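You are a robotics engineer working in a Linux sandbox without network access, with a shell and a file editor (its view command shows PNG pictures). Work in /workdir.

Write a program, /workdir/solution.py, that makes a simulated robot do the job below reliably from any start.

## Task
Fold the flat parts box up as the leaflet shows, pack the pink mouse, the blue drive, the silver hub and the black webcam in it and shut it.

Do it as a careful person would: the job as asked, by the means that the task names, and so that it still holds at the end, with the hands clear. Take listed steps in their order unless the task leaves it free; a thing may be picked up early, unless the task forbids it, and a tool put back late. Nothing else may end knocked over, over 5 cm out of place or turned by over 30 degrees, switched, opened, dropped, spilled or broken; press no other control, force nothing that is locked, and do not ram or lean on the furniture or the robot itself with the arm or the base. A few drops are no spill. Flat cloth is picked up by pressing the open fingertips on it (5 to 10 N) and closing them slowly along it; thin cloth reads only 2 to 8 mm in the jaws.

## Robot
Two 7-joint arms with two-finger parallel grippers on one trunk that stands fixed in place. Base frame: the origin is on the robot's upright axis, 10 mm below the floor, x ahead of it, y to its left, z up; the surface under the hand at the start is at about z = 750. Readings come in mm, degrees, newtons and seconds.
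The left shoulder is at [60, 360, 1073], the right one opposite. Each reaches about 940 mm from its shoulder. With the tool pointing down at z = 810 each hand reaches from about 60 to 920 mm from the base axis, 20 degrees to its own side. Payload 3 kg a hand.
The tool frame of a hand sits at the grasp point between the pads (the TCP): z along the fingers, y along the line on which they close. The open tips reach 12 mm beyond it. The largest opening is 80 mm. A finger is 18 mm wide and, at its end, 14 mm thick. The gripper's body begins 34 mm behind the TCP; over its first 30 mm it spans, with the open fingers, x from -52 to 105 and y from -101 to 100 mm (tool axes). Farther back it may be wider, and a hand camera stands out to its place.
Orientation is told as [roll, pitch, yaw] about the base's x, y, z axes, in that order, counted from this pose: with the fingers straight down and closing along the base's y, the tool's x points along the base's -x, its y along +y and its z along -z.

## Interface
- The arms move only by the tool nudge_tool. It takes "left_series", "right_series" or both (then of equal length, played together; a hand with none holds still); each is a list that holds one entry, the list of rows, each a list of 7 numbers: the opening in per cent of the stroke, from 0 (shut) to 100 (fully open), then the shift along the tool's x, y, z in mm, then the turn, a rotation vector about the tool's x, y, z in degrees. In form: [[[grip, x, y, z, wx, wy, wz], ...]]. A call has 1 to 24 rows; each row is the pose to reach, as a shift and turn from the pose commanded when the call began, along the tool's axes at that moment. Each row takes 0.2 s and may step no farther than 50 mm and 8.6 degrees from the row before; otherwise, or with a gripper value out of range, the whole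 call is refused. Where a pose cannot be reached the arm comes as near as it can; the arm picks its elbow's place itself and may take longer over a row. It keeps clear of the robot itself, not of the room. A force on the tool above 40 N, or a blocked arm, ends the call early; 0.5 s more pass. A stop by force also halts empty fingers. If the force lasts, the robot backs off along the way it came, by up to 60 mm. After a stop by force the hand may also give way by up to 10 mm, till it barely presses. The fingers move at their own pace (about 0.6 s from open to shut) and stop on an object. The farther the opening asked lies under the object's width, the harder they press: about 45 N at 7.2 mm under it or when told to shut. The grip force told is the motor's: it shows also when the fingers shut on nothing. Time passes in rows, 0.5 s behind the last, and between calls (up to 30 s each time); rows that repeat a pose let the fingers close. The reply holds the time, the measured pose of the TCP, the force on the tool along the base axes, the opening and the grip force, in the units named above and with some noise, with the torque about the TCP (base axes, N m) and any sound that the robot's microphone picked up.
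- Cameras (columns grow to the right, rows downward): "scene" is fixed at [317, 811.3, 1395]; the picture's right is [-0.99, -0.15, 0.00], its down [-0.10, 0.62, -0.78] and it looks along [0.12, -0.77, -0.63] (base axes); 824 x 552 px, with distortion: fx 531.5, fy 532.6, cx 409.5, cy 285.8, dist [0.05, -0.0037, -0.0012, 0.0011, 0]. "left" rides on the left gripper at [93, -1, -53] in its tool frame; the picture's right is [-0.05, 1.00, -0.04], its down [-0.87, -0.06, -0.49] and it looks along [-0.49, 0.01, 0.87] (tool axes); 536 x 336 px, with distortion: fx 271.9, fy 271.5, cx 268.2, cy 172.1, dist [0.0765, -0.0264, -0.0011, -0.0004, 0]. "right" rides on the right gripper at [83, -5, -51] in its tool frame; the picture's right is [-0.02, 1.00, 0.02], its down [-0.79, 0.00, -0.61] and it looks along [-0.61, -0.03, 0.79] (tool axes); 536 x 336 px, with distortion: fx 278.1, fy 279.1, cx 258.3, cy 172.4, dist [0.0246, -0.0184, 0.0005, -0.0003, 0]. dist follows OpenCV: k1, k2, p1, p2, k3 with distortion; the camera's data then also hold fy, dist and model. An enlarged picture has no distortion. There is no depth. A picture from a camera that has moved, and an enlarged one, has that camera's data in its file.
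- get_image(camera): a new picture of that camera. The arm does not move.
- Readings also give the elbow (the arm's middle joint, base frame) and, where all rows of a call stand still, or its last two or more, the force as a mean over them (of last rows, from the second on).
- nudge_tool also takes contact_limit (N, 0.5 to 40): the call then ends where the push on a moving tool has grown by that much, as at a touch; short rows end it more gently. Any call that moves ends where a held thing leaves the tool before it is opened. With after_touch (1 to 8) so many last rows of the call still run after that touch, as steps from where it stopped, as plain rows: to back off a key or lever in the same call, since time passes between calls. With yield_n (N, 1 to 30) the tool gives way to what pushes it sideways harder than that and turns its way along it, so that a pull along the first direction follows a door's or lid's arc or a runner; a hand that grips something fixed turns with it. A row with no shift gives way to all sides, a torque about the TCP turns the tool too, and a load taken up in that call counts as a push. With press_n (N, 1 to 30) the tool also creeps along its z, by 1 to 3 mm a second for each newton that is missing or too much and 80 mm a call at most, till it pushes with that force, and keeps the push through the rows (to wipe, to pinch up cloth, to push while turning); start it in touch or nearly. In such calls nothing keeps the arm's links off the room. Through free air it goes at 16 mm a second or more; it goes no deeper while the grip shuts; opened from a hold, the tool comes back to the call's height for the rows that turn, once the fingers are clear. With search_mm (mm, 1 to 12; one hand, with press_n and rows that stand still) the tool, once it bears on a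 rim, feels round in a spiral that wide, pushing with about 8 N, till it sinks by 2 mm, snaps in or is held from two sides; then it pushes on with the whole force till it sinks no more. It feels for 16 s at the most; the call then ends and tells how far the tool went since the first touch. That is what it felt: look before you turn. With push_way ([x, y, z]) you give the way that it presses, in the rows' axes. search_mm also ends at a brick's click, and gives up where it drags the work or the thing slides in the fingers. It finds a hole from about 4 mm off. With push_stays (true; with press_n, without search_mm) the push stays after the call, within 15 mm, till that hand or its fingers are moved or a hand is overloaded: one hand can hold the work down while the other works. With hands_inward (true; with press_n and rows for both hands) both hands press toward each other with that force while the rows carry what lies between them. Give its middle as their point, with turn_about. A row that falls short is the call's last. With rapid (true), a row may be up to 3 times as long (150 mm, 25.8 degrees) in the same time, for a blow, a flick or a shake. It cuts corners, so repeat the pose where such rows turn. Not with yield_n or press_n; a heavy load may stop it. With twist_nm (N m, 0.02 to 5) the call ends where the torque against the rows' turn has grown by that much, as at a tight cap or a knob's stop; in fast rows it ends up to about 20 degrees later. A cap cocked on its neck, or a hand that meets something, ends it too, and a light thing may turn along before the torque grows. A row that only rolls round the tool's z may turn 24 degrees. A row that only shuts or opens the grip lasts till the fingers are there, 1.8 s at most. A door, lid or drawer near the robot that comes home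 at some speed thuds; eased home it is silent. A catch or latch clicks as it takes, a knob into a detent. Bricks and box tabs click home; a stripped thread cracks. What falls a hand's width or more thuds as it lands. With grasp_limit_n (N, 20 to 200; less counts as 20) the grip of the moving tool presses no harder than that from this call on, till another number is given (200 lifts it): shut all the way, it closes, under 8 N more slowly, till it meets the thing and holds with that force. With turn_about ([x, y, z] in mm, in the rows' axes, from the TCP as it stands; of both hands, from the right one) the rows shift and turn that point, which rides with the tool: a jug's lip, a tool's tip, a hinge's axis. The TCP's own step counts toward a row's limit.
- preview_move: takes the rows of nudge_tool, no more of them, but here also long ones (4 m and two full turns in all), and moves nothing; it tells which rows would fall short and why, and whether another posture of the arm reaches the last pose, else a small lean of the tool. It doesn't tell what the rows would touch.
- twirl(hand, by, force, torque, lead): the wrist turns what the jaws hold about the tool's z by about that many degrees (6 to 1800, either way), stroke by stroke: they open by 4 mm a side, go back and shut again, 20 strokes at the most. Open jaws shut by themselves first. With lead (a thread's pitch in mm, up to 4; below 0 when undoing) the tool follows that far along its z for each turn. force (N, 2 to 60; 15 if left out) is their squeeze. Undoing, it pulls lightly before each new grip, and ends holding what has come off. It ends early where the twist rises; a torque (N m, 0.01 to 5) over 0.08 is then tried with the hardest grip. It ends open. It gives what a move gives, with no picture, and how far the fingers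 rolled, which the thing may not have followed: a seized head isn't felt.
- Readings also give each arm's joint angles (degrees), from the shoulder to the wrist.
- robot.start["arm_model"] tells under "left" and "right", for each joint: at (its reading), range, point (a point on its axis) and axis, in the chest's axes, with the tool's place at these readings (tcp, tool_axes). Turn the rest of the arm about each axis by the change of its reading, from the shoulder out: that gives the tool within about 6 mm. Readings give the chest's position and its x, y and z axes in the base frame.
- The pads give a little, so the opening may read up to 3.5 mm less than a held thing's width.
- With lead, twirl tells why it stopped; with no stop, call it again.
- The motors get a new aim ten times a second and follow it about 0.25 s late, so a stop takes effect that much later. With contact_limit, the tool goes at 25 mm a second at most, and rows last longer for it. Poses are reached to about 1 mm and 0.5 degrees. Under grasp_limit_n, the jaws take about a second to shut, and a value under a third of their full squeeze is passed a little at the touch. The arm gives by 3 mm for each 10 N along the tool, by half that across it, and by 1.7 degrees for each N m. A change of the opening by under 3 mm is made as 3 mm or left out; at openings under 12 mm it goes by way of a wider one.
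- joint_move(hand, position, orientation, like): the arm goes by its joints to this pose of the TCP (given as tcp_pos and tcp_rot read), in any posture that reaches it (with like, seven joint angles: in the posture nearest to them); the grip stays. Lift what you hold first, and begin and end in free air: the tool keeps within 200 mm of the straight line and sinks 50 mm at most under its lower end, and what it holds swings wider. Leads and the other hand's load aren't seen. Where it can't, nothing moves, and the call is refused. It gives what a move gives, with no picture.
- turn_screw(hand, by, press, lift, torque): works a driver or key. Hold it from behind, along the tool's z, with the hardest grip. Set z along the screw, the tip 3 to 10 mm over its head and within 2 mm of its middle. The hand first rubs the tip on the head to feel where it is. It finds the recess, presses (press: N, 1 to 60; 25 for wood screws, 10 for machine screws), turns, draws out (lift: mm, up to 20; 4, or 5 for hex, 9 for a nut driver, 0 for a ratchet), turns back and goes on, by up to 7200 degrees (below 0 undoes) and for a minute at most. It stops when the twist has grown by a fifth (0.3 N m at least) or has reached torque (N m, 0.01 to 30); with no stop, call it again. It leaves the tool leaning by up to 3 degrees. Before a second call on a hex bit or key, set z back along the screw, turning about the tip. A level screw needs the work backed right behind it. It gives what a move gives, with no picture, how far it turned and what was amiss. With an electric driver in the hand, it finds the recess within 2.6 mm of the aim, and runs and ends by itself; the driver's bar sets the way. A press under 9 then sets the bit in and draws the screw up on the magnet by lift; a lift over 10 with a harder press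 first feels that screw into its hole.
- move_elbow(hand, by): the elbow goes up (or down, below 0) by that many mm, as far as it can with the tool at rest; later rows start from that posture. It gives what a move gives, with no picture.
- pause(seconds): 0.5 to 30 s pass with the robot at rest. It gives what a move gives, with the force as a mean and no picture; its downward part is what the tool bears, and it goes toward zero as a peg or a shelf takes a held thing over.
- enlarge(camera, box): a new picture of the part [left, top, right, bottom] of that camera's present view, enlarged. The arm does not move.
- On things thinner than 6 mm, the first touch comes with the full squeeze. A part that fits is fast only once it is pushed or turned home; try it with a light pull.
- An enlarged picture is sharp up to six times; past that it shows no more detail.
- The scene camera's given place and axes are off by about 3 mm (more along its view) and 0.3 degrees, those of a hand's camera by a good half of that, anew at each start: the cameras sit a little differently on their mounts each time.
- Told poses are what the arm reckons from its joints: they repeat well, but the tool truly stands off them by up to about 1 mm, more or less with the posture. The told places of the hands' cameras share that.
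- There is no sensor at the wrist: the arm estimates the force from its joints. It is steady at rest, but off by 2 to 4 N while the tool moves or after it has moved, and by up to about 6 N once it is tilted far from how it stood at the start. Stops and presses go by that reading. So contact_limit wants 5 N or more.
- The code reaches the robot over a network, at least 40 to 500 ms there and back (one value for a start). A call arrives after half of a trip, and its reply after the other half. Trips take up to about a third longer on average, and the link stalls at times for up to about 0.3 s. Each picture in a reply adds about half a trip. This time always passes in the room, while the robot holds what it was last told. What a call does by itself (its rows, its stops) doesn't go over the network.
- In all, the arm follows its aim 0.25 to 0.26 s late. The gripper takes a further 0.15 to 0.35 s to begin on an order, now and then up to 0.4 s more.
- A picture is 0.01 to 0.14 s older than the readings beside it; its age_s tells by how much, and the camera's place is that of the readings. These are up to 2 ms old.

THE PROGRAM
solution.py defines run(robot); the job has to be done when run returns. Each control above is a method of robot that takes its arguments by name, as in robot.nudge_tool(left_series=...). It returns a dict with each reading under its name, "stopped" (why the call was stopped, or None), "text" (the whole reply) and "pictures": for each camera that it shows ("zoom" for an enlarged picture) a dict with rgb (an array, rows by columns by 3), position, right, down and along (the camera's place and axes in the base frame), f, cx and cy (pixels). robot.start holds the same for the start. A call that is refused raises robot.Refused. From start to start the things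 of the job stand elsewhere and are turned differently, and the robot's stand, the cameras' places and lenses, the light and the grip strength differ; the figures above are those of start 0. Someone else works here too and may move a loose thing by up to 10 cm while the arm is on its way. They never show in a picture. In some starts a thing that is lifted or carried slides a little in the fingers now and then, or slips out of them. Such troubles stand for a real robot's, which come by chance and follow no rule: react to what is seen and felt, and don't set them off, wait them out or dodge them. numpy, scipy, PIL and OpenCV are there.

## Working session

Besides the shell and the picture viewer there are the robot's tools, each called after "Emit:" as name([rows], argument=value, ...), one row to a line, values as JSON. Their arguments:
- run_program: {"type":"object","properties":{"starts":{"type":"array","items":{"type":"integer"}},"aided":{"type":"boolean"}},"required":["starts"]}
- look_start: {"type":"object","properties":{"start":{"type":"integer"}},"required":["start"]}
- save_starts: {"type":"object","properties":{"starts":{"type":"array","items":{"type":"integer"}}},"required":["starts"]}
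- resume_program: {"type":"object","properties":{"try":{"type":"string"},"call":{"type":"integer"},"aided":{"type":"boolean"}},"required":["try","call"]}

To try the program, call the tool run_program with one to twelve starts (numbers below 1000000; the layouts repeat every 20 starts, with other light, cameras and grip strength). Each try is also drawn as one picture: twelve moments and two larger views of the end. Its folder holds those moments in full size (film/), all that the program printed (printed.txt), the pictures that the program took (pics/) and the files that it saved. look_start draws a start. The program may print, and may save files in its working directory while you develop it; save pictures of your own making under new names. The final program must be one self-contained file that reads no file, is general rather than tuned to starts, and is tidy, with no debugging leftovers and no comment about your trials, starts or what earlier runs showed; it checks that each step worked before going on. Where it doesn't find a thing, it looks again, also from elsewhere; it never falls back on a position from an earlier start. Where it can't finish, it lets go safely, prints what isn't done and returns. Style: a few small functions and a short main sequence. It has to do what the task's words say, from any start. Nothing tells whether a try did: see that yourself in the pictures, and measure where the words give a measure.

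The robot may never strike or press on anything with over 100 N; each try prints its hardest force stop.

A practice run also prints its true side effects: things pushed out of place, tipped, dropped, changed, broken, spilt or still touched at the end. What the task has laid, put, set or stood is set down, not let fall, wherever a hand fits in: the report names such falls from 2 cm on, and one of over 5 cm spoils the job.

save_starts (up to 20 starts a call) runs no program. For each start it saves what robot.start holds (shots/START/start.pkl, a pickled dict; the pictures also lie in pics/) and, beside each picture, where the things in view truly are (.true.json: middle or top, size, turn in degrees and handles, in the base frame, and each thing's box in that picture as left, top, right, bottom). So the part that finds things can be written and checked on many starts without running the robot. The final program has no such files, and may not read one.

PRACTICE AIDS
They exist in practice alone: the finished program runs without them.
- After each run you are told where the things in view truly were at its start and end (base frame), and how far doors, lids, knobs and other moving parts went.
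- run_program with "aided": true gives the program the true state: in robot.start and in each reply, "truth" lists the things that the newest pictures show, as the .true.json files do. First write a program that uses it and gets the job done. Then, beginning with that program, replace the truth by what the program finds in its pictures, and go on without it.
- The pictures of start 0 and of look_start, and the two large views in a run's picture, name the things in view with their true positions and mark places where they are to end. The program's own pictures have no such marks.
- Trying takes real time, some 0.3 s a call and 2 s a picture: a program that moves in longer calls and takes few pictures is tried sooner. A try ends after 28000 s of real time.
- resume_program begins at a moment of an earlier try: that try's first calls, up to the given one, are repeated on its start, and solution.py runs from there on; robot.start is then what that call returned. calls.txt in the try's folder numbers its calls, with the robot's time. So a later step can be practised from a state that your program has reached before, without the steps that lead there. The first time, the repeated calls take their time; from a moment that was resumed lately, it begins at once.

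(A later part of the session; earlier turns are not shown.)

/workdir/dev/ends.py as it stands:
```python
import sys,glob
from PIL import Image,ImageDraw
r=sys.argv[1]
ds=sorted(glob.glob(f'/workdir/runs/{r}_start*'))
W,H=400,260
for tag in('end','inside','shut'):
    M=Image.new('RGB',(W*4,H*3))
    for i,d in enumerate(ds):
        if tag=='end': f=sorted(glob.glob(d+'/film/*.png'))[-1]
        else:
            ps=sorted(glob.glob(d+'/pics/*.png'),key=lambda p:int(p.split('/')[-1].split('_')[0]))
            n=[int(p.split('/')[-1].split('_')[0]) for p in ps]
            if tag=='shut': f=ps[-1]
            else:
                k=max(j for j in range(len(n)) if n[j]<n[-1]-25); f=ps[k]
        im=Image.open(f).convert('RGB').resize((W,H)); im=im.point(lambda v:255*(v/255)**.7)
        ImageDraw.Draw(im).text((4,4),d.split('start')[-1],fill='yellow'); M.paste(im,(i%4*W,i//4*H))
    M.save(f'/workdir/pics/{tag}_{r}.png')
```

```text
truly, at the start (base frame, mm): flat parts box middle [458.0, 160.0, 745.0], turned -8.0 degrees; pink mouse middle [379.0, -285.0, 759.0], turned -151.0 degrees; flat parts box inside top [459.0, 162.0, 746.0], turned -8.0 degrees; blue drive middle [465.0, -179.0, 752.0], turned 73.0 degrees; silver hub middle [340.0, -162.0, 752.0], turned 83.0 degrees; black webcam middle [654.0, -156.0, 756.0], turned 142.0 degrees; flat parts box right side middle [581.0, 143.0, 745.0], turned to 0.0 degrees (shut 90.0, open 0.0); flat parts box right back ear middle [596.0, 246.0, 745.0], turned to 0.0 degrees (shut 90.0, open 0.0); box leaflet middle [772.0, 241.0, 876.0], turned -85.0 degrees; flat parts box right front ear middle [566.0, 37.0, 745.0], turned to -0.0 degrees (shut 90.0, open 0.0); flat parts box back wall middle [473.0, 264.0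, 745.0], turned to -0.0 degrees (shut 90.0, open 0.0); flat parts box front wall middle [444.0, 57.0, 745.0], turned to -0.0 degrees (shut 90.0, open 0.0); flat parts box wall top middle [440.0, 31.0, 745.0], turned to -0.0 degrees (shut 90.0, open 0.0); flat parts box inner wall middle [437.0, 6.0, 745.0], turned to 0.0 degrees (shut 90.0, open 0.0); flat parts box right lid wing middle [600.0, 349.0, 745.0], turned to 0.0 degrees (shut 90.0, open 0.0); flat parts box lid middle [487.0, 362.0, 745.0], turned to 0.0 degrees (shut 90.0, open 0.0)
truly, at the end (base frame, mm): flat parts box inside top [425.0, 294.0, 746.0], turned -10.0 degrees; flat parts box back wall middle [439.0, 374.0, 768.0], turned to 87.4 degrees (shut 90.0, open 0.0); flat parts box left back ear middle [363.0, 383.0, 767.0], turned to 89.4 degrees (shut 90.0, open 0.0); flat parts box lid middle [426.0, 300.0, 787.0], turned to 95.1 degrees (shut 90.0, open 0.0); flat parts box left lid wing middle [331.0, 314.0, 769.0], turned to 92.4 degrees (shut 90.0, open 0.0); flat parts box left side middle [325.0, 310.0, 768.0], turned to 90.0 degrees (shut 90.0, open 0.0); flat parts box right side middle [525.0, 276.0, 768.0], turned to 89.9 degrees (shut 90.0, open 0.0); flat parts box wall top middle [412.0, 215.0, 790.0], turned to 86.8 degrees (shut 90.0, open 0.0); flat parts box lid flap middle [413.0, 224.0, 765.0], turned to 84.4 degrees (shut 90.0, open 0.0); flat parts box inner wall middle [413.0, 219.0, 768.0], turned to 92.3 degrees (shut 90.0, open 0.0); flat parts box front wall middle [411.0, 212.0, 768.0], turned to 89.4 degrees (shut 90.0, open 0.0)
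truly, parts that move: flat parts box right side turns from 90 (shut) to 0 (open) degrees: 0 at the start, 0 to 162.5 on the way, 89.9 at the end; flat parts box right back ear turns from 90 (shut) to 0 (open) degrees: 0 at the start, -78.4 to 169.6 on the way, 89.4 at the end; flat parts box right front ear turns from 90 (shut) to 0 (open) degrees: -0 at the start, -77.9 to 150.6 on the way, 89.6 at the end; flat parts box back wall turns from 90 (shut) to 0 (open) degrees: -0 at the start, -1.4 to 90.6 on the way, 87.4 at the end; flat parts box front wall turns from 90 (shut) to 0 (open) degrees: -0 at the start, -0.7 to 90.6 on the way, 89.4 at the end; flat parts box wall top turns from 90 (shut) to 0 (open) degrees: -0 at the start, -0 to 98.4 on the way, 86.8 at the end; flat parts box inner wall turns from 90 (shut) to 0 (open) degrees: 0 at the start, 0 to 109 on the way, 92.3 at the end; flat parts box right lid wing turns from 90 (shut) to 0 (open) degrees: 0 at the start, 0 to 172 on the way, 93.3 at the end
put in: silver hub failed: the silver hub is not in the fingers
put in: black webcam failed: the black webcam is not in the fingers
The box is folded, packed and shut.

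start 241: the program ran to its end; ended at 1309 s after 699 calls; force stops 0; side effects: none; picture: runs/143_start241/film.png
truly, at the start (base frame, mm): flat parts box middle [618.0, 72.0, 736.0], turned 11.0 degrees; pink mouse middle [644.0, -190.0, 749.0], turned 68.0 degrees; flat parts box inside top [618.0, 73.0, 738.0], turned 11.0 degrees; blue drive middle [450.0, -144.0, 744.0], turned -64.0 degrees; silver hub middle [668.0, -310.0, 744.0], turned -136.0 degrees; black webcam middle [473.0, -292.0, 747.0], turned -49.0 degrees; flat parts box right back ear middle [720.0, 197.0, 736.0], turned to 0.0 degrees (shut 90.0, open 0.0); box leaflet middle [884.0, 141.0, 867.0], turned -92.0 degrees; flat parts box back wall middle [598.0, 174.0, 736.0], turned to -0.0 degrees (shut 90.0, open 0.0); flat parts box right lid wing middle [691.0, 296.0, 736.0], turned to 0.0 degrees (shut 90.0, open 0.0); flat parts box lid middle [579.0, 271.0, 736.0], turned to 0.0 degrees (shut 90.0, open 0.0); flat parts box right side middle [740.0, 95.0, 736.0], turned to 0.0 degrees (shut 90.0, open 0.0); flat parts box left back ear middle [477.0, 150.0, 736.0], turned to 0.0 degrees (shut 90.0, open 0.0); flat parts box lid flap middle [561.0, 364.0, 736.0], turned to 0.0 degrees (shut 90.0, open 0.0); flat parts box left lid wing middle [467.0, 252.0, 736.0], turned to 0.0 degrees (shut 90.0, open 0.0); flat parts box left side middle [496.0, 48.0, 736.0], turned to 0.0 degrees (shut 90.0, open 0.0)
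truly, at the end (base frame, mm): flat parts box inside top [536.0, 150.0, 738.0], turned -12.0 degrees; flat parts box back wall middle [552.0, 229.0, 759.0], turned to 87.4 degrees (shut 90.0, open 0.0); flat parts box left lid wing middle [442.0, 173.0, 760.0], turned to 94.0 degrees (shut 90.0, open 0.0); flat parts box left side middle [436.0, 169.0, 759.0], turned to 90.5 degrees (shut 90.0, open 0.0)
truly, parts that move: flat parts box right back ear turns from 90 (shut) to 0 (open) degrees: 0 at the start, -77.8 to 171.2 on the way, 89.4 at the end; flat parts box back wall turns from 90 (shut) to 0 (open) degrees: -0 at the start, -1.4 to 90.6 on the way, 87.4 at the end; flat parts box right lid wing turns from 90 (shut) to 0 (open) degrees: 0 at the start, 0 to 169.5 on the way, 93.8 at the end; flat parts box lid turns from 90 (shut) to 0 (open) degrees: 0 at the start, -2.3 to 95.1 on the way, 95.1 at the end; flat parts box right side turns from 90 (shut) to 0 (open) degrees: 0 at the start, 0 to 162.4 on the way, 90.3 at the end; flat parts box left back ear turns from 90 (shut) to 0 (open) degrees: 0 at the start, -71.2 to 150.9 on the way, 89.4 at the end; flat parts box lid flap turns from 90 (shut) to 0 (open) degrees: 0 at the start, 0 to 100.2 on the way, 84.5 at the end; flat parts box left lid wing turns from 90 (shut) to 0 (open) degrees: 0 at the start, 0 to 171.1 on the way, 94 at the end
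The box is folded, packed and shut.

start 245: the program ran to its end; ended at 1548 s after 888 calls; force stops 6, the hardest at 50 N; side effects: none; picture: runs/143_start245/film.png
truly, at the start (base frame, mm): flat parts box middle [512.0, 245.0, 739.0], turned -13.0 degrees; pink mouse middle [396.0, -223.0, 754.0], turned 66.0 degrees; flat parts box inside top [513.0, 247.0, 741.0], turned -13.0 degrees; blue drive middle [602.0, -51.0, 746.0], turned 83.0 degrees; silver hub middle [564.0, -283.0, 747.0], turned -108.0 degrees; black webcam middle [495.0, -42.0, 750.0], turned -64.0 degrees; flat parts box right side middle [633.0, 218.0, 739.0], turned to 0.0 degrees (shut 90.0, open 0.0); flat parts box front wall middle [489.0, 143.0, 739.0], turned to -0.0 degrees (shut 90.0, open 0.0); flat parts box back wall middle [535.0, 347.0, 739.0], turned to -0.0 degrees (shut 90.0, open 0.0); flat parts box wall top middle [484.0, 118.0, 739.0], turned to -0.0 degrees (shut 90.0, open 0.0); flat parts box right front ear middle [610.0, 113.0, 739.0], turned to -0.0 degrees (shut 90.0, open 0.0); flat parts box inner wall middle [478.0, 93.0, 739.0], turned to 0.0 degrees (shut 90.0, open 0.0); flat parts box right back ear middle [656.0, 319.0, 739.0], turned to 0.0 degrees (shut 90.0, open 0.0); flat parts box left side middle [391.0, 272.0, 739.0], turned to -0.0 degrees (shut 90.0, open 0.0); flat parts box left front ear middle [368.0, 168.0, 739.0], turned to -0.0 degrees (shut 90.0, open 0.0); flat parts box left back ear middle [414.0, 373.0, 739.0], turned to 0.0 degrees (shut 90.0, open 0.0)
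truly, at the end (base frame, mm): flat parts box middle [610.0, -57.0, 739.0], turned -43.0 degrees; pink mouse middle [537.0, -45.0, 757.0], turned 12.0 degrees; flat parts box inside top [611.0, -56.0, 741.0], turned -43.0 degrees; blue drive middle [594.0, -51.0, 749.0], turned 115.0 degrees; silver hub middle [637.0, -113.0, 750.0], turned -113.0 degrees; black webcam middle [579.0, -106.0, 753.0], turned -42.0 degrees; flat parts box lid flap middle [665.0, 2.0, 938.0], turned to -41.5 degrees (shut 90.0, open 0.0); flat parts box lid middle [672.0, 10.0, 848.0], turned to 55.2 degrees (shut 90.0, open 0.0); flat parts box left lid wing middle [590.0, 63.0, 846.0], turned to 90.1 degrees (shut 90.0, open 0.0); flat parts box right lid wing middle [731.0, -69.0, 846.0], turned to 90.1 degrees (shut 90.0, open 0.0); flat parts box wall top middle [556.0, -115.0, 785.0], turned to 85.6 degrees (shut 90.0, open 0.0); flat parts box inner wall middle [559.0, -112.0, 763.0], turned to 93.4 degrees (shut 90.0, open 0.0); flat parts box front wall middle [554.0, -117.0, 762.0], turned to 89.4 degrees (shut 90.0, open 0.0); flat parts box left back ear middle [608.0, 52.0, 761.0], turned to 88.1 degrees (shut 90.0, open 0.0); flat parts box back wall middle [675.0, 13.0, 756.0], turned to 49.1 degrees (shut 90.0, open 0.0); flat parts box left side middle [536.0, 12.0, 762.0], turned to 91.7 degrees (shut 90.0, open 0.0)
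truly, parts that move: flat parts box right side turns from 90 (shut) to 0 (open) degrees: 0 at the start, 0 to 162.2 on the way, 91.7 at the end; flat parts box front wall turns from 90 (shut) to 0 (open) degrees: -0 at the start, -0.1 to 90.7 on the way, 89.4 at the end; flat parts box back wall turns from 90 (shut) to 0 (open) degrees: -0 at the start, -1.4 to 90.6 on the way, 49.1 at the end; flat parts box wall top turns from 90 (shut) to 0 (open) degrees: -0 at the start, -0 to 98.4 on the way, 85.6 at the end; flat parts box right front ear turns from 90 (shut) to 0 (open) degrees: -0 at the start, -75.7 to 150.6 on the way, 89.6 at the end; flat parts box inner wall turns from 90 (shut) to 0 (open) degrees: 0 at the start, 0 to 107.5 on the way, 93.4 at the end; flat parts box right back ear turns from 90 (shut) to 0 (open) degrees: 0 at the start, -75.9 to 171.6 on the way, 131.4 at the end; flat parts box left side turns from 90 (shut) to 0 (open) degrees: -0 at the start, -0 to 160.1 on the way, 91.7 at the end
fold ear: left front ear failed: the left front ear springs back
shut failed: the lid springs back
shut failed: the left arm stopped in row 8 (left hand): the force on the tool passed its limit at 45 N (the readings are from after the stop); the commanded pose is now the measured one
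shut failed: the left arm stopped in row 9 (left hand): the force on the tool passed its limit at 47 N (the readings are from after the stop); the commanded pose is now the measured one
shut failed: the left arm stopped in row 8 (left hand): the force on the tool passed its limit at 44 N (the readings are from after the stop); the commanded pose is now the measured one
shut failed: the left arm stopped in row 9 (left hand): the force on the tool passed its limit at 50 N (the readings are from after the stop); the commanded pose is now the measured one
shut failed: the left arm stopped in row 9 (left hand): the force on the tool passed its limit at 47 N (the readings are from after the stop); the commanded pose is now the measured one
shut failed: the left arm stopped in row 1 (left hand): the force on the tool passed its limit at 42 N (the readings are from after the stop); the commanded pose is now the measured one
Not done: shut; park

start 248: the program ran to its end; ended at 1423 s after 719 calls; force stops 0; side effects: none; picture: runs/143_start248/film.png
truly, at the start (base frame, mm): flat parts box middle [523.0, 68.0, 740.0], turned -2.0 degrees; pink mouse middle [435.0, -171.0, 755.0], turned -10.0 degrees; flat parts box inside top [523.0, 70.0, 741.0], turned -2.0 degrees; blue drive middle [351.0, -318.0, 747.0], turned -82.0 degrees; silver hub middle [607.0, -319.0, 747.0], turned 142.0 degrees; black webcam middle [309.0, -136.0, 752.0], turned -48.0 degrees; flat parts box right back ear middle [650.0, 167.0, 740.0], turned to 0.0 degrees (shut 90.0, open 0.0); flat parts box right side middle [647.0, 64.0, 740.0], turned to 0.0 degrees (shut 90.0, open 0.0); flat parts box back wall middle [527.0, 172.0, 740.0], turned to -0.0 degrees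 (shut 90.0, open 0.0); box leaflet middle [819.0, 76.0, 871.0], turned -94.0 degrees; flat parts box right lid wing middle [644.0, 270.0, 740.0], turned to 0.0 degrees (shut 90.0, open 0.0); flat parts box lid middle [530.0, 271.0, 740.0], turned to 0.0 degrees (shut 90.0, open 0.0); flat parts box right front ear middle [643.0, -43.0, 740.0], turned to -0.0 degrees (shut 90.0, open 0.0); flat parts box front wall middle [519.0, -36.0, 740.0], turned to -0.0 degrees (shut 90.0, open 0.0); flat parts box left back ear middle [403.0, 176.0, 740.0], turned to 0.0 degrees (shut 90.0, open 0.0); flat parts box wall top middle [518.0, -62.0, 740.0], turned to -0.0 degrees (shut 90.0, open 0.0)
truly, at the end (base frame, mm): flat parts box inside top [508.0, 169.0, 741.0], turned -10.0 degrees; flat parts box left back ear middle [446.0, 257.0, 762.0], turned to 89.4 degrees (shut 90.0, open 0.0); flat parts box back wall middle [522.0, 249.0, 763.0], turned to 87.4 degrees (shut 90.0, open 0.0); flat parts box left lid wing middle [415.0, 188.0, 764.0], turned to 94.0 degrees (shut 90.0, open 0.0); flat parts box left side middle [408.0, 184.0, 763.0], turned to 90.5 degrees (shut 90.0, open 0.0); flat parts box lid middle [509.0, 174.0, 782.0], turned to 95.1 degrees (shut 90.0, open 0.0)
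truly, parts that move: flat parts box right back ear turns from 90 (shut) to 0 (open) degrees: 0 at the start, -42.4 to 168.8 on the way, 89.4 at the end; flat parts box right side turns from 90 (shut) to 0 (open) degrees: 0 at the start, 0 to 153 on the way, 90.2 at the end; flat parts box back wall turns from 90 (shut) to 0 (open) degrees: -0 at the start, -1.4 to 90.6 on the way, 87.4 at the end; flat parts box right lid wing turns from 90 (shut) to 0 (open) degrees: 0 at the start, 0 to 170.5 on the way, 94.5 at the end; flat parts box lid turns from 90 (shut) to 0 (open) degrees: 0 at the start, -2.3 to 95.1 on the way, 95.1 at the end; flat parts box right front ear turns from 90 (shut) to 0 (open) degrees: -0 at the start, -42 to 152.5 on the way, 89.6 at the end; flat parts box front wall turns from 90 (shut) to 0 (open) degrees: -0 at the start, -0.4 to 90.8 on the way, 89.4 at the end; flat parts box left back ear turns from 90 (shut) to 0 (open) degrees: 0 at the start, -70.9 to 151.6 on the way, 89.4 at the end
put in: black webcam failed: the black webcam is not in the fingers
The box is folded, packed and shut.

start 258: the program ran to its end; ended at 1351 s after 788 calls; force stops 0; side effects: none; picture: runs/143_start258/film.png
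truly, at the start (base frame, mm): flat parts box middle [489.0, 289.0, 749.0], turned 3.0 degrees; pink mouse middle [360.0, 57.0, 763.0], turned -171.0 degrees; flat parts box inside top [489.0, 291.0, 750.0], turned 3.0 degrees; blue drive middle [541.0, 39.0, 755.0], turned -10.0 degrees; black webcam middle [627.0, 33.0, 760.0], turned -67.0 degrees; flat parts box right back ear middle [607.0, 400.0, 749.0], turned to 0.0 degrees (shut 90.0, open 0.0); flat parts box back wall middle [483.0, 394.0, 749.0], turned to -0.0 degrees (shut 90.0, open 0.0); flat parts box right side middle [613.0, 296.0, 749.0], turned to 0.0 degrees (shut 90.0, open 0.0); flat parts box right lid wing middle [592.0, 501.0, 749.0], turned to 0.0 degrees (shut 90.0, open 0.0); flat parts box lid middle [478.0, 492.0, 749.0], turned to 0.0 degrees (shut 90.0, open 0.0); flat parts box left back ear middle [360.0, 386.0, 749.0], turned to 0.0 degrees (shut 90.0, open 0.0); flat parts box right front ear middle [618.0, 189.0, 749.0], turned to -0.0 degrees (shut 90.0, open 0.0); flat parts box lid flap middle [473.0, 587.0, 749.0], turned to 0.0 degrees (shut 90.0, open 0.0); flat parts box front wall middle [494.0, 185.0, 749.0], turned to -0.0 degrees (shut 90.0, open 0.0); flat parts box left lid wing middle [364.0, 489.0, 749.0], turned to 0.0 degrees (shut 90.0, open 0.0); flat parts box left side middle [365.0, 283.0, 749.0], turned to 0.0 degrees (shut 90.0, open 0.0)
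truly, at the end (base frame, mm): flat parts box inside top [454.0, 234.0, 750.0], turned -11.0 degrees; flat parts box left back ear middle [394.0, 323.0, 771.0], turned to 89.4 degrees (shut 90.0, open 0.0); flat parts box back wall middle [469.0, 313.0, 771.0], turned to 87.4 degrees (shut 90.0, open 0.0); flat parts box lid middle [455.0, 239.0, 790.0], turned to 95.1 degrees (shut 90.0, open 0.0); flat parts box left lid wing middle [360.0, 254.0, 773.0], turned to 93.0 degrees (shut 90.0, open 0.0); flat parts box left side middle [354.0, 251.0, 771.0], turned to 90.2 degrees (shut 90.0, open 0.0); flat parts box right side middle [553.0, 213.0, 771.0], turned to 90.7 degrees (shut 90.0, open 0.0); flat parts box wall top middle [439.0, 155.0, 794.0], turned to 86.3 degrees (shut 90.0, open 0.0); flat parts box lid flap middle [441.0, 163.0, 769.0], turned to 84.5 degrees (shut 90.0, open 0.0); flat parts box inner wall middle [440.0, 158.0, 772.0], turned to 92.8 degrees (shut 90.0, open 0.0)
truly, parts that move: flat parts box right back ear turns from 90 (shut) to 0 (open) degrees: 0 at the start, -77.4 to 169.9 on the way, 89.4 at the end; flat parts box back wall turns from 90 (shut) to 0 (open) degrees: -0 at the start, -1.4 to 90.6 on the way, 87.4 at the end; flat parts box right side turns from 90 (shut) to 0 (open) degrees: 0 at the start, 0 to 162 on the way, 90.7 at the end; flat parts box right lid wing turns from 90 (shut) to 0 (open) degrees: 0 at the start, 0 to 170.6 on the way, 92.9 at the end; flat parts box lid turns from 90 (shut) to 0 (open) degrees: 0 at the start, -2.4 to 95.1 on the way, 95.1 at the end; flat parts box left back ear turns from 90 (shut) to 0 (open) degrees: 0 at the start, -70.8 to 151.5 on the way, 89.4 at the end; flat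 parts box right front ear turns from 90 (shut) to 0 (open) degrees: -0 at the start, -76.7 to 151.1 on the way, 89.6 at the end; flat parts box lid flap turns from 90 (shut) to 0 (open) degrees: 0 at the start, -1.3 to 100.8 on the way, 84.5 at the end
put in: silver hub failed: the silver hub is not where it seemed
put in: silver hub failed: the silver hub is not where it seemed
put in: silver hub failed: the silver hub is not in its place
put in: black webcam failed: the black webcam is not in the fingers
The box is folded, packed and shut.
```

```bash
cd /workdir && python dev/ends.py 143 && cat runs/143_start245/printed.txt | head -20 && ls runs/143_start245/pics | tail -30 && tail -n 260 runs/143_start245/calls.txt | cut -c1-200 | head -110
```

```text
fold ear: left front ear failed: the left front ear springs back
shut failed: the lid springs back
shut failed: the left arm stopped in row 8 (left hand): the force on the tool passed its limit at 45 N (the readings are from after the stop); the commanded pose is now the measured one
shut failed: the left arm stopped in row 9 (left hand): the force on the tool passed its limit at 47 N (the readings are from after the stop); the commanded pose is now the measured one
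shut failed: the left arm stopped in row 8 (left hand): the force on the tool passed its limit at 44 N (the readings are from after the stop); the commanded pose is now the measured one
shut failed: the left arm stopped in row 9 (left hand): the force on the tool passed its limit at 50 N (the readings are from after the stop); the commanded pose is now the measured one
shut failed: the left arm stopped in row 9 (left hand): the force on the tool passed its limit at 47 N (the readings are from after the stop); the commanded pose is now the measured one
shut failed: the left arm stopped in row 1 (left hand): the force on the tool passed its limit at 42 N (the readings are from after the stop); the commanded pose is now the measured one
Not done: shut; park
838_right.json
838_right.png
840_right.json
840_right.png
842_right.json
842_right.png
863_right.json
863_right.png
865_right.json
865_right.png
867_right.json
867_right.png
869_right.json
869_right.png
891_right.json
891_right.png
893_right.json
893_right.png
895_right.json
895_right.png
897_right.json
897_right.png
918_right.json
918_right.png
920_right.json
920_right.png
922_right.json
922_right.png
924_right.json
924_right.png
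629 1103.1 s nudge_tool
630 1103.2 s get_image
631 1108.0 s joint_move
632 1108.0 s get_image
633 1109.9 s nudge_tool
634 1110.0 s get_image
635 1111.1 s nudge_tool
636 1112.1 s nudge_tool
637 1113.3 s nudge_tool
638 1115.9 s nudge_tool
639 1118.2 s nudge_tool
640 1123.3 s nudge_tool
641 1124.3 s nudge_tool
642 1128.4 s nudge_tool
643 1129.7 s nudge_tool
644 1131.4 s nudge_tool
645 1133.1 s joint_move
646 1133.2 s get_image
647 1135.0 s nudge_tool
648 1135.1 s get_image
649 1140.5 s nudge_tool
650 1144.6 s joint_move
651 1144.7 s get_image
652 1146.3 s nudge_tool
653 1146.4 s get_image
654 1147.6 s nudge_tool
655 1148.6 s nudge_tool
656 1150.0 s nudge_tool
657 1152.6 s nudge_tool
658 1155.0 s nudge_tool
659 1157.5 s nudge_tool
660 1158.5 s nudge_tool
661 1162.3 s nudge_tool
662 1164.0 s nudge_tool
663 1165.8 s nudge_tool
664 1169.8 s joint_move
665 1169.9 s get_image
666 1171.6 s nudge_tool
667 1171.7 s get_image
668 1174.4 s joint_move
669 1174.5 s get_image
670 1176.2 s nudge_tool
671 1176.3 s get_image
672 1178.5 s nudge_tool
673 1179.5 s nudge_tool
674 1180.7 s nudge_tool
675 1182.3 s nudge_tool
676 1184.5 s nudge_tool
677 1188.0 s joint_move
678 1188.8 s nudge_tool
679 1189.7 s nudge_tool
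680 1191.1 s nudge_tool
681 1193.1 s nudge_tool
682 1198.5 s nudge_tool
683 1203.9 s nudge_tool
684 1206.1 s nudge_tool
685 1207.6 s nudge_tool
686 1210.0 s nudge_tool
687 1212.0 s nudge_tool
688 1214.8 s nudge_tool
689 1215.6 s nudge_tool
690 1216.6 s nudge_tool
691 1217.4 s nudge_tool
692 1218.3 s nudge_tool
693 1219.1 s nudge_tool
694 1220.1 s nudge_tool
695 1220.9 s nudge_tool
696 1221.9 s nudge_tool
697 1222.7 s nudge_tool
698 1223.7 s nudge_tool
699 1224.5 s nudge_tool
700 1225.4 s nudge_tool
701 1226.2 s nudge_tool
702 1227.2 s nudge_tool
703 1228.0 s nudge_tool
704 1229.0 s nudge_tool
705 1229.8 s nudge_tool
706 1230.8 s nudge_tool
707 1231.7 s nudge_tool
708 1232.5 s nudge_tool
709 1233.3 s nudge_tool
710 1234.1 s nudge_tool
711 1234.8 s nudge_tool
712 1235.6 s nudge_tool
713 1236.4 s nudge_tool
714 1237.2 s nudge_tool
715 1238.6 s nudge_tool
716 1239.8 s nudge_tool
717 1242.2 s nudge_tool
718 1243.0 s nudge_tool
719 1245.6 s nudge_tool
720 1249.0 s joint_move
721 1250.5 s joint_move
722 1253.2 s nudge_tool
723 1254.7 s joint_move
724 1254.8 s get_image
725 1255.8 s nudge_tool
726 1255.9 s get_image
727 1258.9 s joint_move
728 1262.3 s joint_move
729 1262.4 s get_image
730 1263.4 s nudge_tool
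731 1263.5 s get_image
732 1266.1 s nudge_tool
733 1267.1 s nudge_tool
734 1270.2 s nudge_tool
735 1271.8 s nudge_tool
736 1274.1 s nudge_tool
737 1277.3 s joint_move
738 1278.1 s nudge_tool
```

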